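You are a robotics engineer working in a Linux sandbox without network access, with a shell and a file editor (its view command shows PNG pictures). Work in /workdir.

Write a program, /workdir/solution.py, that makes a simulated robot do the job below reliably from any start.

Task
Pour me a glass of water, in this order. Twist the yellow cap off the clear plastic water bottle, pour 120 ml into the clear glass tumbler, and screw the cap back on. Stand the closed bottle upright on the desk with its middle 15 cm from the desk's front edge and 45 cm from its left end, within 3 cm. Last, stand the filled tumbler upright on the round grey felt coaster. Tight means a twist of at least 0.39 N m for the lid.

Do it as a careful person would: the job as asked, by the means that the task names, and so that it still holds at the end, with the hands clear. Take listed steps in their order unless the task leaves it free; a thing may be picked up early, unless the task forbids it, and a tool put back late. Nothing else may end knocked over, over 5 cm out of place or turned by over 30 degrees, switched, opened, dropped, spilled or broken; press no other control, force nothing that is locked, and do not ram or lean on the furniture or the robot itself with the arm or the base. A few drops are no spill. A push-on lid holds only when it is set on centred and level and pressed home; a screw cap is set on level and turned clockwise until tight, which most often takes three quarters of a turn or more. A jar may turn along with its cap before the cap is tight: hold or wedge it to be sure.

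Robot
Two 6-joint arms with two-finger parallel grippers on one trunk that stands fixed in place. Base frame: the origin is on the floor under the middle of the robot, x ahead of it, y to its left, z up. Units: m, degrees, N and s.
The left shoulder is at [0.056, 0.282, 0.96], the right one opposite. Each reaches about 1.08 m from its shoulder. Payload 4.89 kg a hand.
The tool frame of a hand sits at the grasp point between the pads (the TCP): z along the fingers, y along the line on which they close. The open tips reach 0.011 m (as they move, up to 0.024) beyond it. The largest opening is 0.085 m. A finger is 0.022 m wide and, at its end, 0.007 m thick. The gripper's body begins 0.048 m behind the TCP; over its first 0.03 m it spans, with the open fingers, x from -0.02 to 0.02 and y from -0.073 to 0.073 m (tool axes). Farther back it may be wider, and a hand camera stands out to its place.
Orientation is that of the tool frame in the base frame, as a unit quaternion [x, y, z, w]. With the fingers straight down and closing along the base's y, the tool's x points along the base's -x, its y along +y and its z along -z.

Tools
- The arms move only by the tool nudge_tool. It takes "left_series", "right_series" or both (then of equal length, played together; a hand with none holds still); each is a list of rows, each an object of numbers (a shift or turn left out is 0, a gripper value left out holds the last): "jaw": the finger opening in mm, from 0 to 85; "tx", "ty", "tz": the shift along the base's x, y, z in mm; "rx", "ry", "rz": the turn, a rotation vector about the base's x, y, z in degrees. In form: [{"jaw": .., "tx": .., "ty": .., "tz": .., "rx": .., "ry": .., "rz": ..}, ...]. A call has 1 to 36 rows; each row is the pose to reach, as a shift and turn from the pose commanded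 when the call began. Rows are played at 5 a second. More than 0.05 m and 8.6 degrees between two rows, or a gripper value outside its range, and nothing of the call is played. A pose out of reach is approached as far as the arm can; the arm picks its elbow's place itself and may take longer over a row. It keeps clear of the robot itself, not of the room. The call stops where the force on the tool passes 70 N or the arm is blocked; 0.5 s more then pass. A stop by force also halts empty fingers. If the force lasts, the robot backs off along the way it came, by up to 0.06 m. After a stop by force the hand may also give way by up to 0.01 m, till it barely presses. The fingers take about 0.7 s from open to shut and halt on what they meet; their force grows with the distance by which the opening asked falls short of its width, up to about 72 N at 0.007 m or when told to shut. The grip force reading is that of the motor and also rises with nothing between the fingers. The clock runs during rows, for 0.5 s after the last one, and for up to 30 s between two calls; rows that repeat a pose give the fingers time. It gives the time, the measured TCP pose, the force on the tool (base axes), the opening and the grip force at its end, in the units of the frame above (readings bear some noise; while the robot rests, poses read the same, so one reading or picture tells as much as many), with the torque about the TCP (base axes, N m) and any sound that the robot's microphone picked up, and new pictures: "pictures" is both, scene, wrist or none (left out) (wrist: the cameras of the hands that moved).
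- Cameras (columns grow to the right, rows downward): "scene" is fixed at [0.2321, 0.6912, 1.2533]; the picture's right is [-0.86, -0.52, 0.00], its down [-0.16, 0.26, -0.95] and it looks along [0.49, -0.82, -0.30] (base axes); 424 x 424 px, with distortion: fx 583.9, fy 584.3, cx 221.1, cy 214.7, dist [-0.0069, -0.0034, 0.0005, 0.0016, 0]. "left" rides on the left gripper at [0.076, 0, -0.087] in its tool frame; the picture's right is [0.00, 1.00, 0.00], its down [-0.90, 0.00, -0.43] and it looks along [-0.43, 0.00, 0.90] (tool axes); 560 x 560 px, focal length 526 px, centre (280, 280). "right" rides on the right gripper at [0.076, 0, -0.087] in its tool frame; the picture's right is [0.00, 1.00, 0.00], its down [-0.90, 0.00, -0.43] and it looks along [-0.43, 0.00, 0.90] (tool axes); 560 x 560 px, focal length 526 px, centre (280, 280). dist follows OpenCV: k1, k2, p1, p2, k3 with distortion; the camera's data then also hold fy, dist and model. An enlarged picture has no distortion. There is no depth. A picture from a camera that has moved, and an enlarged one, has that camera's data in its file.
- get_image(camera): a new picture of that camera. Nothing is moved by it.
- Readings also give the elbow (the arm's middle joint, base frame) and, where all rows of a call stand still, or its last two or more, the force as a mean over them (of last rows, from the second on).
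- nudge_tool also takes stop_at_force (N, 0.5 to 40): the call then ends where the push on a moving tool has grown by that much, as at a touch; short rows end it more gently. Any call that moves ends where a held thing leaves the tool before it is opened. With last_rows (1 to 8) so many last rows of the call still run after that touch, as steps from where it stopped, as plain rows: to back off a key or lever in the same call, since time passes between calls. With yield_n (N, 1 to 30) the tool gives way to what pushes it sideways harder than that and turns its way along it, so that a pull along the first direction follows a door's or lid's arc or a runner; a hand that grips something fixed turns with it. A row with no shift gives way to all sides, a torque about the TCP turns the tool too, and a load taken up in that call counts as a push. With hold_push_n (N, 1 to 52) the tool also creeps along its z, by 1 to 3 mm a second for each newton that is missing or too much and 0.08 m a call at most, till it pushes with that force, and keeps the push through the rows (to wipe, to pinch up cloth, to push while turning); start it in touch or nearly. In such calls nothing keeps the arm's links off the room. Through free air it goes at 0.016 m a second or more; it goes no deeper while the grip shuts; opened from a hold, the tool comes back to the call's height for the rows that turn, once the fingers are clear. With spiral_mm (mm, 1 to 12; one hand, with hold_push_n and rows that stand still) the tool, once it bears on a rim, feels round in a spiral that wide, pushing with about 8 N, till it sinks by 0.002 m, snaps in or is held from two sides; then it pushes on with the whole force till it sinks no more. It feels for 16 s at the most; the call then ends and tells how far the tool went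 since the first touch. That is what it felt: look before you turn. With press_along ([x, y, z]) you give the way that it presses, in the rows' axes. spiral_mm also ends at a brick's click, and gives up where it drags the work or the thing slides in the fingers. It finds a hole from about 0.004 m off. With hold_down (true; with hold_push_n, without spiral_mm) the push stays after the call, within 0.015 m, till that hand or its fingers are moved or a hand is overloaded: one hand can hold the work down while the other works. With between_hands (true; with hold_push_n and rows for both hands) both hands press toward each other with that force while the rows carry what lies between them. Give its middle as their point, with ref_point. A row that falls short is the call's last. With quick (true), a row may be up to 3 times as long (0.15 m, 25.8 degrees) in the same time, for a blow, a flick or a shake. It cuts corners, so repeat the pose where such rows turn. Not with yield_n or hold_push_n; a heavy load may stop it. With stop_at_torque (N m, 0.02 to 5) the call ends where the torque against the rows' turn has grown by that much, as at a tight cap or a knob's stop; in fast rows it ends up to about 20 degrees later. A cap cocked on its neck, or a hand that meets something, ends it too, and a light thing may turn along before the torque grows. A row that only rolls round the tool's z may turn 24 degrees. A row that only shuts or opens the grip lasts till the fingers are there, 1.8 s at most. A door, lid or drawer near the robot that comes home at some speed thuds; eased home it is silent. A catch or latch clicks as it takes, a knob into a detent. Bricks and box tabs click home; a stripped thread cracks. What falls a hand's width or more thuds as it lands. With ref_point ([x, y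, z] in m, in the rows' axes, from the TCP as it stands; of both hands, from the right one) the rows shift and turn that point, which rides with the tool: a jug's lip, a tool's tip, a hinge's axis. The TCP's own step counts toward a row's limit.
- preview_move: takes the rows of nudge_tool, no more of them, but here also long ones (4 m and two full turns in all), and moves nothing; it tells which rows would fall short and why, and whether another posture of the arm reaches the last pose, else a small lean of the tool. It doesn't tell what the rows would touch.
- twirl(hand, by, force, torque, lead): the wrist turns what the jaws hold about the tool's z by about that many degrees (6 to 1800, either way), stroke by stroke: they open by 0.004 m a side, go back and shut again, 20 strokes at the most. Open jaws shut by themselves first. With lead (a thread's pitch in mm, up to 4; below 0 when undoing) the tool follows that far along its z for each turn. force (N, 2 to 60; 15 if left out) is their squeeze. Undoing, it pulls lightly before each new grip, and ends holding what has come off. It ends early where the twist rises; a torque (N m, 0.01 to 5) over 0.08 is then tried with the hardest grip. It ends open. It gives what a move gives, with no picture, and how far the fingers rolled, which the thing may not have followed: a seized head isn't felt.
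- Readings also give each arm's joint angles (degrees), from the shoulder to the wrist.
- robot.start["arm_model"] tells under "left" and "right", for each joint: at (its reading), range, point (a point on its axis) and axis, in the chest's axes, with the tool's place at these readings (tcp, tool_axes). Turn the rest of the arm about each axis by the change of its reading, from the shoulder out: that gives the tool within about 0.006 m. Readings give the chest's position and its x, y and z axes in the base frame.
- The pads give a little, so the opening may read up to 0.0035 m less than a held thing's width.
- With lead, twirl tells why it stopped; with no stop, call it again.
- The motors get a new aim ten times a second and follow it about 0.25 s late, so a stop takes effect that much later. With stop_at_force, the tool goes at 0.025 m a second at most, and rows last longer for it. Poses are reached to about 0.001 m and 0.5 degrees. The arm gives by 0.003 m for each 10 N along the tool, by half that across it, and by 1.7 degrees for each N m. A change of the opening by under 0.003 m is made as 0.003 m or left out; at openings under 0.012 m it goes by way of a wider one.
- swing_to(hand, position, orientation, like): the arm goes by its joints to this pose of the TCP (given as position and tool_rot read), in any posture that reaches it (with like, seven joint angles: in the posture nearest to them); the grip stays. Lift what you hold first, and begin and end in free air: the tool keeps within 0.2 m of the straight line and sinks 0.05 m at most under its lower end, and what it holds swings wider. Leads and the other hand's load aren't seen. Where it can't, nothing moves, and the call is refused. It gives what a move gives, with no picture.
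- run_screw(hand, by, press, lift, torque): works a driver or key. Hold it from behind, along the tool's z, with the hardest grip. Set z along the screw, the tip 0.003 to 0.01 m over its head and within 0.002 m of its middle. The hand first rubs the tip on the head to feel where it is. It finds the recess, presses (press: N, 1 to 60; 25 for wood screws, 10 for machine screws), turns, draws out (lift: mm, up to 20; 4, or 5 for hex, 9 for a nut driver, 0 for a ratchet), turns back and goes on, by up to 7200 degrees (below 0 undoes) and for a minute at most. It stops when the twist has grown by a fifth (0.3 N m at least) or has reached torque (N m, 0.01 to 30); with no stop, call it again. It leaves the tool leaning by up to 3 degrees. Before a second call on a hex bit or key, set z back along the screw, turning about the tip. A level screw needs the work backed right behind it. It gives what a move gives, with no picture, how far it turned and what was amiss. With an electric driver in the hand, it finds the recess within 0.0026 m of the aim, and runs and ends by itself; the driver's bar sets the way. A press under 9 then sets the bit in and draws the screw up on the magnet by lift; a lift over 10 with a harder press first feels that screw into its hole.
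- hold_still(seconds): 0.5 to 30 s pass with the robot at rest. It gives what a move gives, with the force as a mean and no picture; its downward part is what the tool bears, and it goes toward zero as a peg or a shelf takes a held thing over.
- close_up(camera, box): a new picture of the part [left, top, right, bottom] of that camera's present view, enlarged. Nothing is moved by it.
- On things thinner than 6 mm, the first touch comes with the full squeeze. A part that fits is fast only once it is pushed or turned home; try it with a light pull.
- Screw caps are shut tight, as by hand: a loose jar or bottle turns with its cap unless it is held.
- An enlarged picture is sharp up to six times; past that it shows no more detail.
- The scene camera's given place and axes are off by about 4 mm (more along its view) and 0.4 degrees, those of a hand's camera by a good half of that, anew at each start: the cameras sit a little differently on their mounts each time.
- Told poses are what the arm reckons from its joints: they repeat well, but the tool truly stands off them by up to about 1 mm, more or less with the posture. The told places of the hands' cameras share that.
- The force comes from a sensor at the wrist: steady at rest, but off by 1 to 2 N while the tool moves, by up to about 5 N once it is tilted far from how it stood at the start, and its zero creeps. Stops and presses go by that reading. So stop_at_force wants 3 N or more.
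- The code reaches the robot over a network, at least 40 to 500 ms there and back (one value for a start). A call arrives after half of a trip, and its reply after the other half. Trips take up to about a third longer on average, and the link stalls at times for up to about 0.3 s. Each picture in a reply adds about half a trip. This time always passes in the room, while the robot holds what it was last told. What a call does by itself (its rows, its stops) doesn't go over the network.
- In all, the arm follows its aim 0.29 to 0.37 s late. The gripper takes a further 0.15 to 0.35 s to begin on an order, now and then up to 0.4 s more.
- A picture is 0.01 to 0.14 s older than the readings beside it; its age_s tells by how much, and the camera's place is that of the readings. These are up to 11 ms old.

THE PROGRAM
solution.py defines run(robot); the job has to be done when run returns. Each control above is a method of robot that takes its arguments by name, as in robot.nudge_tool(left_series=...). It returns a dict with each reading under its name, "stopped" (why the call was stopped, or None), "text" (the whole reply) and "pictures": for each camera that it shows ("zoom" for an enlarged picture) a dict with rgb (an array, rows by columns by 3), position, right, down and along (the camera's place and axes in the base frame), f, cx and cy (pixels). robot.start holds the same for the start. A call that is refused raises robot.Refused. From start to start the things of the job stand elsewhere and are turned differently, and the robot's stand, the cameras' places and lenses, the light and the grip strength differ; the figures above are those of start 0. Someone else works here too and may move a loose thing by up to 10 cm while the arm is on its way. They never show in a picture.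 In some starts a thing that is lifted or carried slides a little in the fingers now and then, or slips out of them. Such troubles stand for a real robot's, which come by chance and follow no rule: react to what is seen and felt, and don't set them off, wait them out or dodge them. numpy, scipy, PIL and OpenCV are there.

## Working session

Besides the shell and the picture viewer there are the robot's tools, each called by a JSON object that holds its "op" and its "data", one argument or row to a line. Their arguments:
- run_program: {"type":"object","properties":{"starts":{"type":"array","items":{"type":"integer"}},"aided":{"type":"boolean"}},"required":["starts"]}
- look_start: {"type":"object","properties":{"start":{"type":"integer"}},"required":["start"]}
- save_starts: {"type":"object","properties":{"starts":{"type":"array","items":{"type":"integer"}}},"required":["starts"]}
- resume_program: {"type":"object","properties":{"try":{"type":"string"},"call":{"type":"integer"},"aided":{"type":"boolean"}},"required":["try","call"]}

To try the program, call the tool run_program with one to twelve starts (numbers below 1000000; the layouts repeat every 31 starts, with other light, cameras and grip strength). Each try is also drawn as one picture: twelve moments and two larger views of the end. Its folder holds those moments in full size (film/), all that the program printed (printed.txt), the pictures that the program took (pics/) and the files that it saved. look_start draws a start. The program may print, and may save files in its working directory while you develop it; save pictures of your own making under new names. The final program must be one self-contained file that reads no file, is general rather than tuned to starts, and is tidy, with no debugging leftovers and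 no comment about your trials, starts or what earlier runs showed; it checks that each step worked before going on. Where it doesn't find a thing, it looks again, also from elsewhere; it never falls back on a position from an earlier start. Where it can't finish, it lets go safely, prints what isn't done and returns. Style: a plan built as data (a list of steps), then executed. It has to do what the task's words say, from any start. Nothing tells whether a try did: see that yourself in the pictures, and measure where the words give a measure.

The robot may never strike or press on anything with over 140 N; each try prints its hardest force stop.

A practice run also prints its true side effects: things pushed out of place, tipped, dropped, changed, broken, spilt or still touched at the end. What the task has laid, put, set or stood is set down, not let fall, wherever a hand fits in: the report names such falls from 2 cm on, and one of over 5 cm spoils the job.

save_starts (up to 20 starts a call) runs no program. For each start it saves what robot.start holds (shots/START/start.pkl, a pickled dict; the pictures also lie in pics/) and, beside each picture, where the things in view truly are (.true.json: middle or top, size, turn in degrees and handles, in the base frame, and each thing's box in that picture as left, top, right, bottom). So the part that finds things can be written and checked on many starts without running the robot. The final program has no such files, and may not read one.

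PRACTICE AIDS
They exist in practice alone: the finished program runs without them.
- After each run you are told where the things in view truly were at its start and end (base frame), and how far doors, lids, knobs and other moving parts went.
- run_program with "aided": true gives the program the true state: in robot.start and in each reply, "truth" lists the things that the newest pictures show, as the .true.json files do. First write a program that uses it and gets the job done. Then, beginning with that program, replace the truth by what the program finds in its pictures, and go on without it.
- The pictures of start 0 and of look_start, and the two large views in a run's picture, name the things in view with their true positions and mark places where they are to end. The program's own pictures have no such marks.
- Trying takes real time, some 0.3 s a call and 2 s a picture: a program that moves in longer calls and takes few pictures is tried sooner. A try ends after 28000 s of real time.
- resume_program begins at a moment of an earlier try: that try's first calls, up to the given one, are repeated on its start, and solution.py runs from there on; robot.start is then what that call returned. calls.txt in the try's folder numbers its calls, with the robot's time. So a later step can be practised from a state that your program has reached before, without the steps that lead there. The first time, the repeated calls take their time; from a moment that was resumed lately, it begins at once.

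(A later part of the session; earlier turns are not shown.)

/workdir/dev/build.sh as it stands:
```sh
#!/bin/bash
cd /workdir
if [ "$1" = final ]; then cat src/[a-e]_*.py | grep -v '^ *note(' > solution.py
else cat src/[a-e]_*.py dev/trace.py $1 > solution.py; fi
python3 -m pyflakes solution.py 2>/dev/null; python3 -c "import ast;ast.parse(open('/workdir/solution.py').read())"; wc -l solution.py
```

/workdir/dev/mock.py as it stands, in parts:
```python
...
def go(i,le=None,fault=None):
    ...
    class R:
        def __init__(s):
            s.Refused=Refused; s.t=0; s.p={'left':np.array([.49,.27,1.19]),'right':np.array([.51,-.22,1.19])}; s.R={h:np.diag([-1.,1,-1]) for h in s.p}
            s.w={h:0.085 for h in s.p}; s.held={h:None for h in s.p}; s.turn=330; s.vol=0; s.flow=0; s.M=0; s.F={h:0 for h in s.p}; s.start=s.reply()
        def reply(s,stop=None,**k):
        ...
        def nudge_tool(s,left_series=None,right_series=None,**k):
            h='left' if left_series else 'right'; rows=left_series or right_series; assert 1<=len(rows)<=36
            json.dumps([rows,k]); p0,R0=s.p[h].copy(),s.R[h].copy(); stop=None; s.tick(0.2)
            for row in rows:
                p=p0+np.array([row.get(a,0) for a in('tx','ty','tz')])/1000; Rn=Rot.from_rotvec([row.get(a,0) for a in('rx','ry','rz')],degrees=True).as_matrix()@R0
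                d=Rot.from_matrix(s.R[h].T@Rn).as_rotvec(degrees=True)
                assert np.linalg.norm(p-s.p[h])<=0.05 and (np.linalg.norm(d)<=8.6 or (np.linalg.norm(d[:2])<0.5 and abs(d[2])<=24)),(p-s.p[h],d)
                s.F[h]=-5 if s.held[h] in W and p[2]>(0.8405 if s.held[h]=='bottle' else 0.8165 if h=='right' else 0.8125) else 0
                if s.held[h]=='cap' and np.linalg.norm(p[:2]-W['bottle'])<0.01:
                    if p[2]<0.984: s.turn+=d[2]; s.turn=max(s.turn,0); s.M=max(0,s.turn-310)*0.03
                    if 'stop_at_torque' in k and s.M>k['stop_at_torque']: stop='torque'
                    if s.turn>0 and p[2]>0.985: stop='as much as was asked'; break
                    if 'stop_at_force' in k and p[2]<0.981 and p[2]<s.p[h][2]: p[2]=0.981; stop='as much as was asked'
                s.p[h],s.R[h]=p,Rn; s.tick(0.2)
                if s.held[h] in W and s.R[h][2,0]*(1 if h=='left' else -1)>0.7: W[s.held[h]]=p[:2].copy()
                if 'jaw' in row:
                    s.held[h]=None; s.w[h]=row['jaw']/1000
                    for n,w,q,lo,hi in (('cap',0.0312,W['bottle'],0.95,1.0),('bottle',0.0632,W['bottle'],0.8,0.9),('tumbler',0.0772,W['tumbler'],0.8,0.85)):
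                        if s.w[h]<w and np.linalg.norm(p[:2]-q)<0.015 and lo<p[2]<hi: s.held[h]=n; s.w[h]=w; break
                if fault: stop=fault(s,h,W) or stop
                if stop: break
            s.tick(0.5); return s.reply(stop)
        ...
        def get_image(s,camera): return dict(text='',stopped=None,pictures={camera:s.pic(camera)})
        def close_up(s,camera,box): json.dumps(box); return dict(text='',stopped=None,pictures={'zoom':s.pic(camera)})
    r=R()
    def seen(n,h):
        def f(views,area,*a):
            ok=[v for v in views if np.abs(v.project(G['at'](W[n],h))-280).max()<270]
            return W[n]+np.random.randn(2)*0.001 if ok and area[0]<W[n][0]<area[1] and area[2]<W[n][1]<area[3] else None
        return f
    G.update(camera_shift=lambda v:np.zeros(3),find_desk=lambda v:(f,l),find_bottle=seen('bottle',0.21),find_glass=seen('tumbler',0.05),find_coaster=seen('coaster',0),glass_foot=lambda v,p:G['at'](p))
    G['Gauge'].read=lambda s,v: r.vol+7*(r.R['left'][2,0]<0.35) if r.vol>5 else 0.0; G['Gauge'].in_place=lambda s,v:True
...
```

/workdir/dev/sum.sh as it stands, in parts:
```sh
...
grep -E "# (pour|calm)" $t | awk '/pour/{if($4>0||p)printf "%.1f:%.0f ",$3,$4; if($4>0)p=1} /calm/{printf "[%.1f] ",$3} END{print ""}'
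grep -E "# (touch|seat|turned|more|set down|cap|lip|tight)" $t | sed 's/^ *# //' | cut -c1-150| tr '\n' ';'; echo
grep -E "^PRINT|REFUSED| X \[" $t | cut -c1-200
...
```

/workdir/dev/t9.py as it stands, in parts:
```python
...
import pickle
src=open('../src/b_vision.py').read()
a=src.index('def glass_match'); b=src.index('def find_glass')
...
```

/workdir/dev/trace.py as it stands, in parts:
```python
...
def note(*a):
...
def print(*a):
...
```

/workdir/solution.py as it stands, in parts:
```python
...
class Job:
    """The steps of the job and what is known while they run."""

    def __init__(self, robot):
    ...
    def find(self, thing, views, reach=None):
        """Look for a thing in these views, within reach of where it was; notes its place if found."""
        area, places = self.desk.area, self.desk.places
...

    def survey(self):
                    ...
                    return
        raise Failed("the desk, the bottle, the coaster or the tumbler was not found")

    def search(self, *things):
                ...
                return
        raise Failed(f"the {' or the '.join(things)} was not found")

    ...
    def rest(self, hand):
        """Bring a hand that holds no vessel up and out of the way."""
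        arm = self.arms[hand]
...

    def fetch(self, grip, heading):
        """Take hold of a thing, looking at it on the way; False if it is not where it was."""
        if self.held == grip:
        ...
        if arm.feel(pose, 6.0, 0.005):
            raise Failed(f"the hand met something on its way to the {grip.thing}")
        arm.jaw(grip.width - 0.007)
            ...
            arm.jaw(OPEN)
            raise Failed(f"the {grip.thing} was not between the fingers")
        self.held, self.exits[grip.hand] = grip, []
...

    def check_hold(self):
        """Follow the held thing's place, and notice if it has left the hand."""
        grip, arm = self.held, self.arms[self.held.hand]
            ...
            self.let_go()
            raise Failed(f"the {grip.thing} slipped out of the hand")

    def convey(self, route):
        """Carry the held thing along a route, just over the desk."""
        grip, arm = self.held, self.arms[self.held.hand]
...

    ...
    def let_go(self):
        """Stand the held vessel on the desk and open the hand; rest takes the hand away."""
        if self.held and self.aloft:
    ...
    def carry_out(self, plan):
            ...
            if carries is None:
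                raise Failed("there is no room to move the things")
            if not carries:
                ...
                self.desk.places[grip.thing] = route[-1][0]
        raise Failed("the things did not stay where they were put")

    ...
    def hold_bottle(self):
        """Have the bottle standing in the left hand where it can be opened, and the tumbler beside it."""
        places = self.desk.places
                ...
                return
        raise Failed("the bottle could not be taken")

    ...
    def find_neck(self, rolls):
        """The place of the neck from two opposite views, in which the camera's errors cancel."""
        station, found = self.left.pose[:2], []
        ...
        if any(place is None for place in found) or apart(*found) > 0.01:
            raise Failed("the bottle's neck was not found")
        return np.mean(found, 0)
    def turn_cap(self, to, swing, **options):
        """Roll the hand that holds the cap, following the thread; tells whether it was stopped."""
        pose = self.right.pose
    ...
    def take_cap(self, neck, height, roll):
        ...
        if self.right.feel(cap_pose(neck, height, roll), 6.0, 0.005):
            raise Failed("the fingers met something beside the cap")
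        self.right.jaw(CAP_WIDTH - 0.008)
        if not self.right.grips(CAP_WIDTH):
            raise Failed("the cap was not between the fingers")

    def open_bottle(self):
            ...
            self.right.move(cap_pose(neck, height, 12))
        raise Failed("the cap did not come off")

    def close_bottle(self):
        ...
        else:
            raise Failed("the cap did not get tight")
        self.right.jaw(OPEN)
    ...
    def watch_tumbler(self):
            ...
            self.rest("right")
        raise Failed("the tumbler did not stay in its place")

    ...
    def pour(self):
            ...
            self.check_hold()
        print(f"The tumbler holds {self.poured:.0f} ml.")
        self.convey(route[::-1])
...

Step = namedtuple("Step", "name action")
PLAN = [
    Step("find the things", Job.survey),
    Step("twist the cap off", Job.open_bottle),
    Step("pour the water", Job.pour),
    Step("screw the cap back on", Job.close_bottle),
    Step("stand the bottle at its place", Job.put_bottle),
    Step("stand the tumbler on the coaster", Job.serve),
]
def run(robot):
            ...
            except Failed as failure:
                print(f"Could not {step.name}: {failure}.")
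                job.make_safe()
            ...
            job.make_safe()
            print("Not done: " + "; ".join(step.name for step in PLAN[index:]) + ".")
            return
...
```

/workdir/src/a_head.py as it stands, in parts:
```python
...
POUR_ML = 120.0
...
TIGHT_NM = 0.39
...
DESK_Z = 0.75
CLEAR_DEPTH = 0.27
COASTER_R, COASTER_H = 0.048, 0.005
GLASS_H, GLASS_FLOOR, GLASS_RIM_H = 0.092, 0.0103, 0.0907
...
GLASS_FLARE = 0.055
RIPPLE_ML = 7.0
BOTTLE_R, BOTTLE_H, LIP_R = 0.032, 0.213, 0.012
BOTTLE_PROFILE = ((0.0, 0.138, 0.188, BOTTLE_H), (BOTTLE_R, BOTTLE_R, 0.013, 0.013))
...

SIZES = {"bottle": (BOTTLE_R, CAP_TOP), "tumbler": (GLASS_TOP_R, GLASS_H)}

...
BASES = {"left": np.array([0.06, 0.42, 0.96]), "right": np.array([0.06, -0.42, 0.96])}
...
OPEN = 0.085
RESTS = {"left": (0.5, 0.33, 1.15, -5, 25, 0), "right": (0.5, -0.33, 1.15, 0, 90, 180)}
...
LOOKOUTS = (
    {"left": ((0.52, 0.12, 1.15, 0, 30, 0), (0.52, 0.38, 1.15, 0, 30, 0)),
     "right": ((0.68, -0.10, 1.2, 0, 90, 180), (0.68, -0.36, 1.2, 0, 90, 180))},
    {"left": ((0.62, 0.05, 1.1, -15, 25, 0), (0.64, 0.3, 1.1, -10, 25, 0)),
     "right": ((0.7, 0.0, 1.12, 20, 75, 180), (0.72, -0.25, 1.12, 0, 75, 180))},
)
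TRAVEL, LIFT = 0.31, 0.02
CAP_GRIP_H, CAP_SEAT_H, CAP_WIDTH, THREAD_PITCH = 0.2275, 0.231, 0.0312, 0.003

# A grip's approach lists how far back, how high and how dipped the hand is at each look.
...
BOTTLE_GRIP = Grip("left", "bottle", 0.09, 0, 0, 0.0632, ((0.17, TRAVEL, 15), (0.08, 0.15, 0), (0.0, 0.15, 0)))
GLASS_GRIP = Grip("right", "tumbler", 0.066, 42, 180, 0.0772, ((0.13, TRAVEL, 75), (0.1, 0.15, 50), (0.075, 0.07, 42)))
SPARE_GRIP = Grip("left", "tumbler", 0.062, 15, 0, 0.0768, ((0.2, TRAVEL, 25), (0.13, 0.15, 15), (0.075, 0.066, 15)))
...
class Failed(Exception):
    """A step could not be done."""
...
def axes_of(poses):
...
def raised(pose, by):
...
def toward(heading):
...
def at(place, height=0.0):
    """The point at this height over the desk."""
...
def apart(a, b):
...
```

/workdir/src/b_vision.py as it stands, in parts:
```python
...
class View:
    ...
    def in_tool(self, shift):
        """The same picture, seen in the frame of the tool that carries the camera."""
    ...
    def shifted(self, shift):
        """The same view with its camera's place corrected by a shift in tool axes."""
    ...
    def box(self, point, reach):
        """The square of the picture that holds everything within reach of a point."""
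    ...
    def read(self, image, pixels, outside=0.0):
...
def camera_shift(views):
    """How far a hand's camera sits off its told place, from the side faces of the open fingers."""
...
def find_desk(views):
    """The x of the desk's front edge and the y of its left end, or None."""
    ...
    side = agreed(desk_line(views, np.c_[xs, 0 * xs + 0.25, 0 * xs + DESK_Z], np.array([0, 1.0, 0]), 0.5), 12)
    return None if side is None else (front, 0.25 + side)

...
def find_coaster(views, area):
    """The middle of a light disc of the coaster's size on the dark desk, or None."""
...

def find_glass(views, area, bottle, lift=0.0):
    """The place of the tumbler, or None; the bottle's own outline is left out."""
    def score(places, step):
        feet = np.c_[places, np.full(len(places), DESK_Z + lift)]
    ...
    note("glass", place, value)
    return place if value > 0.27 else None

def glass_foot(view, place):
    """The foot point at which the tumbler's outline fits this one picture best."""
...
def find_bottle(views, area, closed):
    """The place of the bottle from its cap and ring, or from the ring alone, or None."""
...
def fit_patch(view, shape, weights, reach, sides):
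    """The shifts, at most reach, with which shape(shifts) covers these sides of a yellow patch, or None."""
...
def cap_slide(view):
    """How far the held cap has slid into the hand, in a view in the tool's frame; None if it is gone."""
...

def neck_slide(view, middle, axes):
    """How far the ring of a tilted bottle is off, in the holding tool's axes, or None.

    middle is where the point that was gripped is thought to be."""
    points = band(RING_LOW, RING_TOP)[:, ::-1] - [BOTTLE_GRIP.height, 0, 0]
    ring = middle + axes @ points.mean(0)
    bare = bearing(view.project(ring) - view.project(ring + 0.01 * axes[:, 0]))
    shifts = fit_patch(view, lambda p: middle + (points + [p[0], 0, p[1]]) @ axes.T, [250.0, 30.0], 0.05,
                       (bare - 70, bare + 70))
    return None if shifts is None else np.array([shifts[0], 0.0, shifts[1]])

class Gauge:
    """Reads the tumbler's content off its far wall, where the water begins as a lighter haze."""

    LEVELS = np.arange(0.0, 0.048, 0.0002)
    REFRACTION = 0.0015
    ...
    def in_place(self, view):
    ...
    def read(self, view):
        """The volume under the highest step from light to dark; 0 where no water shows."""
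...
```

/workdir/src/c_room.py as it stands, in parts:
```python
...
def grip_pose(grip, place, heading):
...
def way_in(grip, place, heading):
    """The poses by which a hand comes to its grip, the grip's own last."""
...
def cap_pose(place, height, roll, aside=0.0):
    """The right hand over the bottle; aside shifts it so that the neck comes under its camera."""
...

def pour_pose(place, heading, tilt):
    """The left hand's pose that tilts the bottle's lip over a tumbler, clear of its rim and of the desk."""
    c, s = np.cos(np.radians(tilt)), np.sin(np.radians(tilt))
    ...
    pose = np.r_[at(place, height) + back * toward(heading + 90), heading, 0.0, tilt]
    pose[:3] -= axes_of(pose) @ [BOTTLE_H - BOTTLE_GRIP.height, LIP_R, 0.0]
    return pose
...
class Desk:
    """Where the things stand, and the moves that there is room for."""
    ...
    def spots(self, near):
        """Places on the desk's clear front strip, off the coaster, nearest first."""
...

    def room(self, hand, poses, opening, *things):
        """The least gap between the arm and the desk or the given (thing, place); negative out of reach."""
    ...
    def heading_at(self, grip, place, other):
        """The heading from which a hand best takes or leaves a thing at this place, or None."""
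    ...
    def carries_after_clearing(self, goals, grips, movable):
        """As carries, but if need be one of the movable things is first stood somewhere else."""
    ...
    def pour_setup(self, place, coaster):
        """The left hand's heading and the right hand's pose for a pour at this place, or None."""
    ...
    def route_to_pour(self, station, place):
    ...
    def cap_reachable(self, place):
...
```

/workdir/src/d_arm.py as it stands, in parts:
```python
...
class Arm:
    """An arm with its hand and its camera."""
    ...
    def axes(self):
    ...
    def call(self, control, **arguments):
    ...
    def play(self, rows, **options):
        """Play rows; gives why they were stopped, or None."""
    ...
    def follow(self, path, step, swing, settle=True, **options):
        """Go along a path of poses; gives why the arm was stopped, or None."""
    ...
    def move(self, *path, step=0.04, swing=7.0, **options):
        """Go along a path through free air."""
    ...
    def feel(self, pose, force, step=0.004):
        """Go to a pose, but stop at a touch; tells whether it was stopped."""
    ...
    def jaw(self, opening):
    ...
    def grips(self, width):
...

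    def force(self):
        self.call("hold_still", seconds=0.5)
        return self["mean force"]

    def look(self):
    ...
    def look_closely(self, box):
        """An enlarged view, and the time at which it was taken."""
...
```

```bash
cd /workdir; cp -r src /tmp/src_v1; python3 - <<'E'
p='src/a_head.py'; s=open(p).read()
s=s.replace("RIPPLE_ML = 7.0\n","")
s=s.replace('''CAP_GRIP_H, CAP_SEAT_H, CAP_WIDTH, THREAD_PITCH = 0.2275, 0.231, 0.0312, 0.003
''','''SQUEEZE = 0.0075
CAP_GRIP_H, CAP_SEAT_H, CAP_WIDTH, THREAD_PITCH = 0.222, 0.225, 0.0312, 0.003
FIRST_ROLL, LAST_ROLL = 12, 348
''')
open(p,'w').write(s)

p='src/b_vision.py'; s=open(p).read()
s=s.replace('''    return None if side is None else (front, 0.25 + side)''','''    return None if side is None else (front + EDGE_ROUNDING, 0.25 + side)''')
s=s.replace('''def find_glass(views, area, bottle, lift=0.0):
    """The place of the tumbler, or None; the bottle's own outline is left out."""
''','''def find_glass(views, area, bottle, lift, expected):
    """The place of the tumbler, or None; the bottle's own outline is left out."""
''')
s=s.replace('''    return place if value > 0.27 else None''','''    return place if value > (0.2 if apart(place, expected) < 0.006 else 0.27) else None''')
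s=s.replace('''def neck_slide(view, middle, axes):
    """How far the ring of a tilted bottle is off, in the holding tool's axes, or None.

    middle is where the point that was gripped is thought to be."""
''','''def neck_slide(view, middle, axes):
    """How far the ring of a tilted bottle is off, in the holding tool's axes, or None.

    middle is where the gripped point is thought to be. A slide along the bottle shows only from the side."""
''')
s=s.replace('''    shifts = fit_patch(view, lambda p: middle + (points + [p[0], 0, p[1]]) @ axes.T, [250.0, 30.0], 0.05,
                       (bare - 70, bare + 70))
''','''    weights = [250.0 if axes[2, 0] > 0.5 else 1e5, 30.0]
    shifts = fit_patch(view, lambda p: middle + (points + [p[0], 0, p[1]]) @ axes.T, weights, 0.05, (bare - 70, bare + 70))
''')
s=s.replace("LEVELS = np.arange(0.0, 0.048, 0.0002)","LEVELS = np.arange(0.003, 0.048, 0.0002)")
open(p,'w').write(s)
p='src/a_head.py'; s=open(p).read()
s=s.replace("CLEAR_DEPTH = 0.27\n","CLEAR_DEPTH, EDGE_ROUNDING = 0.27, 0.003\n")
open(p,'w').write(s)

p='src/c_room.py'; s=open(p).read()
s=s.replace('''def pour_pose(place, heading, tilt):
    """The left hand's pose that tilts the bottle's lip over a tumbler, clear of its rim and of the desk."""''','''def pour_pose(place, heading, tilt, slid=0.0):
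    """The left hand's pose that tilts the bottle's lip over a tumbler, clear of its rim and of the desk.

    slid is how far the neck has moved in the hand, in tool axes."""''')
s=s.replace("pose[:3] -= axes_of(pose) @ [BOTTLE_H - BOTTLE_GRIP.height, LIP_R, 0.0]","pose[:3] -= axes_of(pose) @ np.add([BOTTLE_H - BOTTLE_GRIP.height, LIP_R, 0.0], slid)")
s=s.replace('''    def room(self, hand''','''    def ground(self, place):
        """The height over the desk at which a vessel stands at this place."""
        return COASTER_H if apart(place, self.places["coaster"]) < COASTER_R else 0.0

    def room(self, hand''')
open(p,'w').write(s)

p='src/d_arm.py'; s=open(p).read()
s=s.replace('''    def force(self):
        self.call("hold_still", seconds=0.5)
        return self["mean force"]
''','''    def wait(self, seconds):
        self.call("hold_still", seconds=seconds)

    def rise(self):
        """Go straight up to the height at which the hand clears all things."""
        if self.pose[2] < DESK_Z + TRAVEL - 0.005:
            self.move(np.r_[at(self.pose, TRAVEL), self.angles])
''')
s+='''

class Pouring:
    """The left hand tips the bottle over the tumbler while the right one watches neck and water."""

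    FIRST_TILT, LAST_TILT = 56.0, 112.0
    RIPPLE_ML, SHORT_ML = 6.0, 3.5

    def __init__(self, left, right, place, heading, view, poured):
        self.left, self.right, self.place, self.heading = left, right, place, heading
        self.box = view.box(at(place, 0.088), 0.102)
        view = right.look_closely(self.box)[0]
        self.gauge = Gauge(view, glass_foot(view, place), empty=not poured)
        note("foot", self.gauge.foot)
        self.poured = poured
        self.slid = np.zeros(3)

    def tip(self, tilt, swing):
        now = self.left.pose[5]
        tilts = np.linspace(now, tilt, int(abs(tilt - now) / (swing - 0.1)) + 2)[1:]
        self.left.move(*[pour_pose(self.place, self.heading, value, self.slid) for value in tilts],
                       swing=swing, settle=False)

    def watch(self):
        """Read the water's level and follow the neck if it has moved; gives the volume and its time."""
        view, time = self.right.look_closely(self.box)
        if not self.left.grips(BOTTLE_GRIP.width):
            raise Failed("the bottle is no longer in the hand")
        if not self.gauge.in_place(view):
            raise Failed("the tumbler is no longer in its place")
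        off = neck_slide(view, self.left["position"] + self.left.axes @ self.slid, self.left.axes)
        note("lip", off, self.slid)
        if off is not None and np.linalg.norm(off) > 0.007:
            self.slid = self.slid + np.clip(off, -0.015, 0.015)
        self.poured = self.gauge.read(view) or self.poured
        return self.poured, time

    def trickle(self, tilt):
        """Tilt on, no faster than the water rises, until the measure is about full; gives the last tilt."""
        levels, times = [], []
        while tilt < self.LAST_TILT:
            self.tip(tilt, 3.0)
            level, time = self.watch()
            levels, times = levels[-2:] + [level], times[-2:] + [time]
            flow = (level - levels[0]) / max(time - times[0], 1.0)
            missing = POUR_ML + self.RIPPLE_ML - level
            note("pour", tilt, level, flow, time)
            if missing < 1.3 * np.clip(flow, 2.0, 15.0):
                return tilt
            wanted = np.clip(missing / 7, 2.5, 7.0)
            if not level:
                tilt += 3.0 if tilt < 68 else 1.5
            elif flow < wanted:
                tilt += 0.085 * wanted + 0.1
        raise Failed("no more water comes out of the bottle")

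    def fill(self):
        """Pour, let the water come to rest, and add to it until the measure is full; ends upright."""
        tilt = self.FIRST_TILT
        try:
            self.left.move(pour_pose(self.place, self.heading, 0.0))
            self.tip(tilt, 4.0)
            self.watch()
            for _ in range(5):
                tilt = self.trickle(tilt) - 1.0
                self.tip(tilt - 15, 7.0)
                self.left.wait(2.0)
                note("calm", self.watch()[0])
                if self.poured > POUR_ML - self.SHORT_ML:
                    return
            raise Failed("the measure did not get full")
        finally:
            self.tip(min(self.left.pose[5], self.FIRST_TILT), 7.0)
            self.slid = np.minimum(self.slid, 0.0) * [0, 0, 1]
            self.tip(0.0, 4.0)
'''
s=s.replace('''                note("calm", self.watch()[0])
''','''                self.watch()
                note("calm", self.poured)
''').replace('''            self.slid = np.minimum(self.slid, 0.0) * [0, 0, 1]
''','''            self.slid = np.zeros(3)
''')
open(p,'w').write(s)
E
cat > src/e_job.py <<'E'


# ---------------------------------------------------------------- the job

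class Job:
    """The steps of the job and what is known while they run."""

    def __init__(self, robot):
        readings = dict(robot.start)
        self.arms = {hand: Arm(robot, hand, readings) for hand in BASES}
        self.left, self.right = self.arms["left"], self.arms["right"]
        self.desk = None
        self.held = None
        self.aloft = False
        self.exits = {hand: [] for hand in BASES}
        self.cap = ON_BOTTLE
        self.poured = 0.0

    # -- looking

    def views_from(self, lookouts):
        views = {}
        for hand, poses in lookouts.items():
            self.rest(hand)
            for pose in poses:
                self.arms[hand].move(pose)
                views.setdefault(hand, []).append(self.arms[hand].look())
            self.rest(hand)
        return views

    def find(self, thing, views, reach=None):
        """Look for a thing in these views, within reach of where it was; notes its place if found."""
        area, places = self.desk.area, self.desk.places
        x, y = last = places.get(thing, (0.0, 0.0))
        if reach:
            area = (x - reach, x + reach, y - reach, y + reach)
        if thing == "bottle":
            place = find_bottle(views, area, self.cap == ON_BOTTLE)
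        elif thing == "coaster":
            place = find_coaster(views, area)
        else:
            place = find_glass(views, area, places["bottle"], self.desk.ground(last), last)
        note("found", thing, place)
        if place is not None:
            places[thing] = tuple(place)
        return place is not None

    def still_there(self, thing, arm):
        """Look at a thing; if it has been moved, find where it comes to rest and give False."""
        places = self.desk.places
        for look in range(6):
            last = places[thing]
            if not self.find(thing, [arm.look()], 0.12):
                self.search(thing)
                break
            if apart(places[thing], last) < (0.003 if look else 0.015):
                if not look:
                    return True
                break
            arm.wait(1.0)
        print(f"The {thing} stands elsewhere; planning anew.")
        return False

    def survey(self):
        for hand, arm in self.arms.items():
            arm.jaw(OPEN)
            arm.swing(RESTS[hand])
        views = []
        for lookouts in LOOKOUTS:
            for hand, own in self.views_from(lookouts).items():
                shift = camera_shift(own)
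                views += [view.shifted(shift - self.arms[hand].camera_shift) for view in own]
                self.arms[hand].camera_shift = shift
                note("shift", hand, shift)
            edges = find_desk(views)
            note("desk", edges)
            self.desk = Desk(*edges) if edges else None
            if self.desk and all(self.find(thing, views) for thing in THINGS):
                return
        self.desk = None
        raise Failed("the desk, the bottle, the coaster or the tumbler was not found")

    def search(self, *things):
        """Look over the whole desk again for things that may not be where they were."""
        self.let_go()
        views = []
        for lookouts in LOOKOUTS:
            views += chain(*self.views_from(lookouts).values())
            if all(self.find(thing, views) for thing in things):
                return
        raise Failed(f"the {' or the '.join(things)} was not found")

    # -- carrying

    def back_off(self, hand):
        """Draw a hand that has let go back to where it sees the thing whole."""
        path, self.exits[hand] = self.exits[hand][:2], self.exits[hand][2:]
        if path:
            self.arms[hand].move(*path, step=0.03)

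    def rest(self, hand):
        """Bring a hand that holds no vessel up and out of the way."""
        arm = self.arms[hand]
        path, self.exits[hand] = self.exits[hand], []
        if path:
            arm.move(*path, step=0.03)
        if np.linalg.norm(arm.pose[:3] - RESTS[hand][:3]) > 0.01:
            arm.rise()
            arm.move(RESTS[hand])

    def fetch(self, grip, heading):
        """Take hold of a thing, looking at it on the way; False if it is not where it was."""
        if self.held == grip:
            return True
        self.let_go()
        for hand in BASES:
            if hand != grip.hand or self.exits[hand]:
                self.rest(hand)
        arm, places = self.arms[grip.hand], self.desk.places
        arm.rise()
        for stage in range(len(grip.approach)):
            pose = way_in(grip, places[grip.thing], heading)[stage]
            arm.move(pose)
            self.exits[grip.hand].insert(0, pose)
            if not self.still_there(grip.thing, arm):
                return False
        *_, before, pose = way_in(grip, places[grip.thing], heading)
        if np.linalg.norm((arm.pose - before)[:3]) > 0.0015:
            arm.move(before)
        self.exits[grip.hand][0] = before
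        if arm.feel(raised(pose, self.desk.ground(places[grip.thing])), 6.0, 0.005):
            raise Failed(f"the hand met something on its way to the {grip.thing}")
        arm.jaw(grip.width - SQUEEZE)
        if not arm.grips(grip.width):
            arm.jaw(OPEN)
            raise Failed(f"the {grip.thing} was not between the fingers")
        self.held, self.exits[grip.hand] = grip, []
        return True

    def check_hold(self):
        """Follow the held thing's place, and notice if it has left the hand."""
        grip, arm = self.held, self.arms[self.held.hand]
        self.desk.places[grip.thing] = tuple(arm.pose[:2])
        if not arm.grips(grip.width):
            self.aloft = False
            self.let_go()
            raise Failed(f"the {grip.thing} slipped out of the hand")

    def convey(self, route):
        """Carry the held thing along a route, just over the desk."""
        grip, arm = self.held, self.arms[self.held.hand]
        stops = [(arm.pose[:2], arm.pose[3]), *route[1:]]
        self.aloft = True
        try:
            arm.move(*[raised(grip_pose(grip, *stop), LIFT) for stop in stops], step=0.018, swing=4.0)
        finally:
            self.check_hold()

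    def set_down(self):
        """Lower the held thing until it stands; a touch that comes early has to be felt twice."""
        grip, arm = self.held, self.arms[self.held.hand]
        pose = raised(grip_pose(grip, arm.pose[:2], arm.pose[3]), self.desk.ground(arm.pose))
        touched = pose[2]
        for _ in range(4):
            stopped = arm.feel(raised(pose, -0.012), 3.0, 0.003)
            if not stopped or arm.pose[2] < pose[2] + 0.001 or abs(arm.pose[2] - touched) < 0.001:
                break
            touched = arm.pose[2]
        note("set down", arm.pose[2] - pose[2])
        self.aloft = False
        self.check_hold()

    def let_go(self):
        """Stand the held vessel on the desk and open the hand; rest takes the hand away."""
        if self.held and self.aloft:
            self.set_down()
        if self.held:
            grip, arm, self.held = self.held, self.arms[self.held.hand], None
            arm.jaw(OPEN)
            self.exits[grip.hand] = way_in(grip, arm.pose[:2], arm.pose[3])[-2::-1]

    def carry_out(self, plan):
        """Do the first carry that plan(grips) gives, again and again, until it gives no more."""
        for _ in range(8):
            carries = plan([grip for grip in GRIPS if grip.hand == "left" or self.cap != IN_HAND])
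            note("plan", carries)
            if carries is None:
                raise Failed("there is no room to move the things")
            if not carries:
                return
            grip, route = carries[0]
            if self.fetch(grip, route[0][1]):
                self.convey(route)
                self.set_down()
                self.desk.places[grip.thing] = route[-1][0]
        raise Failed("the things did not stay where they were put")

    def hold_bottle(self):
        """Have the bottle standing in the left hand where it can be opened, and the tumbler beside it."""
        places = self.desk.places
        for _ in range(4):
            self.carry_out(self.desk.arrangement)
            station = places["bottle"]
            if self.fetch(BOTTLE_GRIP, self.desk.heading_at(BOTTLE_GRIP, station, ("tumbler", places["tumbler"]))):
                places["bottle"] = station
                return
        raise Failed("the bottle could not be taken")

    def stand(self, thing, goal, within):
        """Stand a thing at the place that goal() gives, let go and see that it is there."""
        for _ in range(4):
            self.carry_out(lambda grips: self.desk.carries_after_clearing([(thing, goal())], grips, ["tumbler"]))
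            hand = self.held.hand if self.held else "right"
            self.let_go()
            self.back_off(hand)
            view = self.arms[hand].look()
            things = ("coaster", thing) if thing == "tumbler" else (thing,)
            if not all(self.find(name, [view], 0.12) for name in things):
                self.search(*things)
            self.rest(hand)
            if apart(self.desk.places[thing], goal()) < within:
                return
        raise Failed(f"the {thing} does not stand at its place")

    # -- the cap

    def steady_bottle(self):
        """Hold the bottle flat on its foot: the grip is eased for a moment and taken anew."""
        self.hold_bottle()
        self.left.jaw(OPEN)
        pose = grip_pose(BOTTLE_GRIP, self.left.pose[:2], self.left.pose[3])
        if abs(self.left.pose[2] - pose[2]) > 0.0015:
            self.left.feel(pose, 6.0)
        self.left.jaw(BOTTLE_GRIP.width - SQUEEZE)
        station = self.desk.places["bottle"]
        self.check_hold()
        self.desk.places["bottle"] = station

    def find_neck(self, rolls):
        """The place of the neck from two opposite views, in which the camera's errors cancel."""
        station, found = self.left.pose[:2], []
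        self.right.rise()
        self.right.move(cap_pose(station, TRAVEL, rolls[0], 0.04))
        area = (station[0] - 0.03, station[0] + 0.03, station[1] - 0.03, station[1] + 0.03)
        for roll in rolls:
            self.right.roll(roll)
            self.right.move(cap_pose(station, 0.285, roll, 0.04))
            found.append(find_bottle([self.right.look()], area, self.cap == ON_BOTTLE))
        note("neck", found)
        if any(place is None for place in found) or apart(*found) > 0.01:
            raise Failed("the bottle's neck was not found")
        return np.mean(found, 0)

    def check_cap(self):
        """How far the cap has slid into the right hand; notices if it has left the hand."""
        if not self.right.grips(CAP_WIDTH):
            self.cap = DROPPED
            raise Failed("the cap slipped out of the hand")
        slid = cap_slide(self.right.look().in_tool(self.right.camera_shift))
        note("cap slid", slid)
        return slid or 0.0

    def take_cap(self, neck, height, roll):
        """Grip the cap anew, with the hand at this height and roll."""
        self.right.jaw(CAP_WIDTH + 0.018)
        self.right.move(cap_pose(neck, self.right.pose[2] - DESK_Z, self.right.pose[5]))
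        self.right.roll(roll)
        if self.right.feel(cap_pose(neck, height, roll), 6.0, 0.005):
            raise Failed("the fingers met something beside the cap")
        self.right.jaw(CAP_WIDTH - SQUEEZE)
        if not self.right.grips(CAP_WIDTH):
            raise Failed("the cap was not between the fingers")

    def turn_cap(self, to, swing, **options):
        """Roll the hand that holds the cap, following the thread; tells whether it was stopped."""
        pose = self.right.pose
        aim = raised(np.r_[pose[:5], to], -THREAD_PITCH * (to - pose[5]) / 360)
        return bool(self.right.follow([aim], 0.01, swing, settle=False, **options))

    def cap_lifts(self):
        """Pull lightly at the cap; it is either lifted off or left where its thread holds it."""
        pose = self.right.pose
        held_back = self.right.feel(raised(pose, 0.016), 6.0, 0.003)
        if held_back:
            self.right.feel(pose, 6.0, 0.003)
        self.cap = ON_BOTTLE if held_back else IN_HAND
        return not held_back

    def open_bottle(self):
        if self.cap != ON_BOTTLE:
            return
        self.steady_bottle()
        self.right.jaw(OPEN)
        neck = self.find_neck((90, 270))
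        self.right.move(cap_pose(neck, 0.26, 270))
        height = CAP_GRIP_H
        for _ in range(4):
            self.take_cap(neck, height, LAST_ROLL)
            self.turn_cap(LAST_ROLL - 30, 5.0)
            self.turn_cap(FIRST_ROLL, 18.0)
            if self.cap_lifts():
                self.right.rise()
                self.check_cap()
                return
            height = CAP_SEAT_H
        raise Failed("the cap did not come off")

    def seat_cap(self, neck, feel_round):
        """Set the held cap over the neck; where it bears on the rim, feel round until it sinks."""
        self.right.roll(FIRST_ROLL)
        self.right.move(cap_pose(neck, CAP_SEAT_H + 0.025, FIRST_ROLL))
        seat = CAP_SEAT_H - self.check_cap()
        for _ in range(3):
            self.right.feel(cap_pose(neck, seat - 0.005, FIRST_ROLL), 5.0, 0.003)
            if self.right.pose[2] - DESK_Z < seat + 0.009:
                break
        note("touch", self.right.pose[2] - DESK_Z - seat)
        if feel_round or self.right.pose[2] - DESK_Z > seat + 0.003:
            self.right.play([{}] * 5, hold_push_n=8, spiral_mm=5)
            note("seat", self.right.pose[2] - DESK_Z - seat, self.right.pose[:2] - neck)

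    def screw_stroke(self):
        """Turn the cap on as far as the wrist goes, the last degrees by feel; tells whether it is tight."""
        self.right.wait(0.5)
        slack = self.right["moment"][2]
        while self.right.pose[5] < LAST_ROLL - 24 and self.turn_cap(LAST_ROLL - 18, 7.0, stop_at_torque=0.2, hold_push_n=5):
            twists = [0.0]
            while len(twists) <= 6 and twists[-1] < TIGHT_NM + 0.16:
                self.turn_cap(self.right.pose[5] + 3, 3.0)
                twists.append(self.right["moment"][2] - slack)
            note("tight", self.right.pose[5], twists, self.right.pose[2] - DESK_Z)
            if twists[-1] >= TIGHT_NM + 0.16 or min(twists[-3:]) > TIGHT_NM + 0.04:
                return True
        return False

    def close_bottle(self):
        self.open_bottle()
        if self.cap == DROPPED:
            raise Failed("the cap is not in the hand")
        self.steady_bottle()
        neck = self.find_neck((270, 90))
        for attempt in range(3):
            self.seat_cap(neck, feel_round=attempt > 0)
            tight = self.screw_stroke()
            if tight or not self.cap_lifts():
                break
        else:
            raise Failed("the cap did not catch the thread")
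        self.cap = ON_BOTTLE
        if tight and self.right.pose[5] - FIRST_ROLL < 150:
            raise Failed("the cap jammed early and may sit cocked")
        for _ in range(3):
            if not tight:
                self.take_cap(self.right.pose[:2], CAP_GRIP_H, FIRST_ROLL)
                tight = self.screw_stroke()
        if not tight:
            raise Failed("the cap did not get tight")
        self.right.jaw(OPEN)
        self.rest("right")

    def lay_cap_down(self):
        """Lay the held cap on a free spot of the desk."""
        places = self.desk.places
        spot = next(spot for spot in self.desk.spots(RESTS["right"]) if self.desk.cap_reachable(spot)
                    and min(apart(spot, places[thing]) for thing in SIZES) > 0.15)
        self.right.rise()
        self.right.move(cap_pose(spot, TRAVEL, 180), cap_pose(spot, 0.05, 180))
        self.right.feel(cap_pose(spot, 0.015, 180), 4.0, 0.003)
        self.right.jaw(CAP_WIDTH + 0.018)
        self.cap = DROPPED
        self.rest("right")

    # -- pouring

    def pour(self):
        places = self.desk.places
        for _ in range(4):
            self.hold_bottle()
            station, planned = places["bottle"], places["tumbler"]
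            heading, watch = self.desk.pour_setup(planned, places["coaster"])
            self.right.move(np.r_[at(watch, TRAVEL), watch[3:]])
            self.right.move(watch)
            if self.still_there("tumbler", self.right):
                break
            self.rest("right")
        else:
            raise Failed("the tumbler did not stay in its place")
        seen, places["tumbler"] = places["tumbler"], planned
        route = self.desk.route_to_pour(station, planned)
        pouring = Pouring(self.left, self.right, seen, heading, self.right.look(), self.poured)
        self.convey(route)
        try:
            pouring.fill()
        finally:
            self.poured = pouring.poured
            self.check_hold()
        print(f"The tumbler holds {self.poured:.0f} ml.")
        self.convey(route[::-1])
        self.set_down()
        places["bottle"] = station

    # -- serving

    def put_bottle(self):
        self.stand("bottle", lambda: self.desk.goal, 0.014)

    def serve(self):
        places = self.desk.places
        self.right.move(np.r_[at(places["coaster"], TRAVEL) - 0.12 * toward(10), 10, 80, 180])
        self.still_there("coaster", self.right)
        self.stand("tumbler", lambda: places["coaster"], 0.01)

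    # -- mishaps

    def clear_hands(self):
        """Stand down what is held and take both hands out of the way; the cap stays in the hand."""
        if self.cap != IN_HAND and not (self.held and self.held.hand == "right"):
            self.right.jaw(OPEN)
            self.rest("right")
        self.let_go()
        for hand in BASES:
            self.rest(hand)

    def take_stock(self):
        """After a mishap, see anew where the things are."""
        self.clear_hands()
        if self.desk:
            self.search(*THINGS)

    def give_up(self):
        self.clear_hands()
        if self.cap == IN_HAND:
            self.lay_cap_down()


Step = namedtuple("Step", "name action")
PLAN = [
    Step("find the things", Job.survey),
    Step("twist the cap off", Job.open_bottle),
    Step("pour the water", Job.pour),
    Step("screw the cap back on", Job.close_bottle),
    Step("stand the bottle at its place", Job.put_bottle),
    Step("stand the tumbler on the coaster", Job.serve),
]
LOOK_AGAIN = Step("see where the things are", Job.take_stock)
GIVE_UP = Step("put everything down", Job.give_up)


def attempt(job, step):
    try:
        step.action(job)
    except Failed as failure:
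        print(f"Could not {step.name}: {failure}.")
        return False
    return True


def run(robot):
    job = Job(robot)
    for index, step in enumerate(PLAN):
        if not (attempt(job, step) or any(attempt(job, LOOK_AGAIN) and attempt(job, step) for _ in range(3))):
            attempt(job, GIVE_UP)
            print("Not done: " + "; ".join(left.name for left in PLAN[index:]) + ".")
            return
    print("Done.")
E
python3 - <<'E'
p='/workdir/src/a_head.py'; s=open(p).read()
s=s.replace('''SIZES = {''','''THINGS = ("bottle", "coaster", "tumbler")
ON_BOTTLE, IN_HAND, DROPPED = "on the bottle", "in the hand", "on the desk"
SIZES = {''')
s=s.replace('''
UP = ''','''GRIPS = (BOTTLE_GRIP, GLASS_GRIP, SPARE_GRIP)

UP = ''')
open(p,'w').write(s)
p='/workdir/dev/mock.py'; s=open(p).read()
s=s.replace("glass_foot=lambda","neck_slide=lambda *a:np.zeros(3),cap_slide=lambda v:0.0,glass_foot=lambda")
s=s.replace("p[2]<0.984","p[2]<0.978").replace("p[2]>0.985","p[2]>0.979").replace("p[2]<0.981 and","p[2]<0.975 and").replace("p[2]=0.981","p[2]=0.975").replace("s.turn=330","s.turn=255").replace("s.turn-310","s.turn-235")
open(p,'w').write(s)
E
dev/build.sh; cd dev; python3 mock.py 0 1 13 17
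```

```text
1386 solution.py
The tumbler holds 119 ml.
Done.
0 t 234 vol 119 turn 253.9587756167366 [0. 0.] [-0. -0.] {'left': None, 'right': None}
The tumbler holds 119 ml.
Done.
1 t 281 vol 119 turn 253.977495611012 [-0. -0.] [-0.     0.001] {'left': None, 'right': None}
The tumbler holds 119 ml.
Done.
13 t 257 vol 119 turn 253.8922253669614 [ 0. -0.] [0.001 0.002] {'left': None, 'right': None}
The tumbler holds 118 ml.
Done.
17 t 285 vol 118 turn 253.94748667833676 [0. 0.] [-0.001  0.001] {'left': None, 'right': None}
```

```bash
cd /workdir; python3 - <<'E'
p='src/e_job.py'; s=open(p).read()
s=s.replace('''        stops = [(arm.pose[:2], arm.pose[3]), *route[1:]]
        self.aloft = True
        try:
            arm.move(*[raised(grip_pose(grip, *stop), LIFT) for stop in stops], step=0.018, swing=4.0)
''','''        stops = [(arm.pose[:2], arm.pose[3]), *route[1:]]
        lift = arm.pose[2] - DESK_Z - grip.height + (0.0 if self.aloft else LIFT)
        self.aloft = True
        try:
            arm.move(*[raised(grip_pose(grip, *stop), lift) for stop in stops], step=0.018, swing=4.0)
''')
s=s.replace("Pouring(self.left, self.right, seen, heading, self.right.look(), self.poured)","Pouring(self.left, self.right, seen, heading, self.poured)")
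open(p,'w').write(s)
p='src/d_arm.py'; s=open(p).read()
s=s.replace("place, heading, view, poured):","place, heading, poured):").replace("self.box = view.box(at(place, 0.088), 0.102)","self.box = right.look().box(at(place, 0.088), 0.102)")
s=s.replace('''            self.slid = np.zeros(3)
            self.tip(0.0, 4.0)''','''            self.tip(0.0, 4.0)''')
open(p,'w').write(s)
E
cat > dev/calib.py <<'E'


def _calib(job):
    L, R, P = job.left, job.right, job.desk.places
    job.lay_cap_down()
    station, place = P["bottle"], P["tumbler"]
    heading, watch = job.desk.pour_setup(place, P["coaster"])
    route = job.desk.route_to_pour(station, place)
    R.jaw(OPEN)
    for pose in way_in(GLASS_GRIP, place, 25)[:3]:
        R.move(pose); job.find("tumbler", [R.look()], 0.03)
    place = P["tumbler"]
    R.feel(grip_pose(GLASS_GRIP, place, 25), 6.0, 0.005)
    R.jaw(GLASS_GRIP.width - SQUEEZE)
    R.move(raised(R.pose, 0.005))
    job.convey(route)
    L.move(pour_pose(place, heading, 0.0))
    def tip(tilt, swing):
        now = L.pose[5]
        L.move(*[raised(pour_pose(place, heading, v), 0.004) for v in np.linspace(now, tilt, int(abs(tilt - now) / (swing - 0.1)) + 2)[1:]], swing=swing, settle=False)
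    def weigh(t):
        L.wait(t); w = -R["mean force"][2]; note("rw", L.readings["time"], L.pose[5], w); return w
    weigh(3); tip(60, 4.0); weigh(3); weigh(3); w0 = weigh(3)
    tilt, last = 68, 0
    while tilt < 100:
        tip(tilt, 3.0); w = weigh(0.5) - w0
        if w > 1.1: break
        tilt += 1.5 if w < 0.1 else 0.7 if w - last < 0.12 else 0
        last = w
    tip(60, 7.0); weigh(2); w = weigh(3) - w0; weigh(3); weigh(3); weigh(3)
    print("weighed", w / 9.81e-3)
    tip(0, 4.0); job.convey(route[::-1]); job.set_down()
    R.feel(raised(R.pose, -0.008), 3.0, 0.003); R.jaw(OPEN)
    R.move(*way_in(GLASS_GRIP, place, 25)[-2::-1]); job.rest("right")
    R.move(np.r_[at(watch, TRAVEL), watch[3:]]); R.move(watch)
    job.find("tumbler", [R.look()], 0.03)
    p = Pouring(L, R, P["tumbler"], heading, 1.0)
    print("gauge", p.gauge.read(R.look_closely(p.box)[0]))
PLAN[2:] = [Step("calib", _calib)]
E
dev/build.sh dev/calib.py; cd dev; python3 mock.py 0 5 6 8
```

```text
1425 solution.py
weighed 0.0
gauge 318.7411732331113
Done.
0 t 218 vol 319 turn 0 [-0.095 -0.04 ] [-0.048  0.136] {'left': 'bottle', 'right': None}
weighed 0.0
gauge 319.0741781873365
Done.
5 t 236 vol 319 turn 0 [-0.095 -0.04 ] [-0.025  0.242] {'left': 'bottle', 'right': None}
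weighed 0.0
gauge 318.9111223418428
Done.
6 t 236 vol 319 turn 0 [-0.06  0.01] [0.11  0.106] {'left': 'bottle', 'right': None}
weighed 0.0
gauge 318.89223690106155
Done.
8 t 238 vol 319 turn 0 [-0.06 -0.07] [-0.028  0.148] {'left': 'bottle', 'right': None}
```

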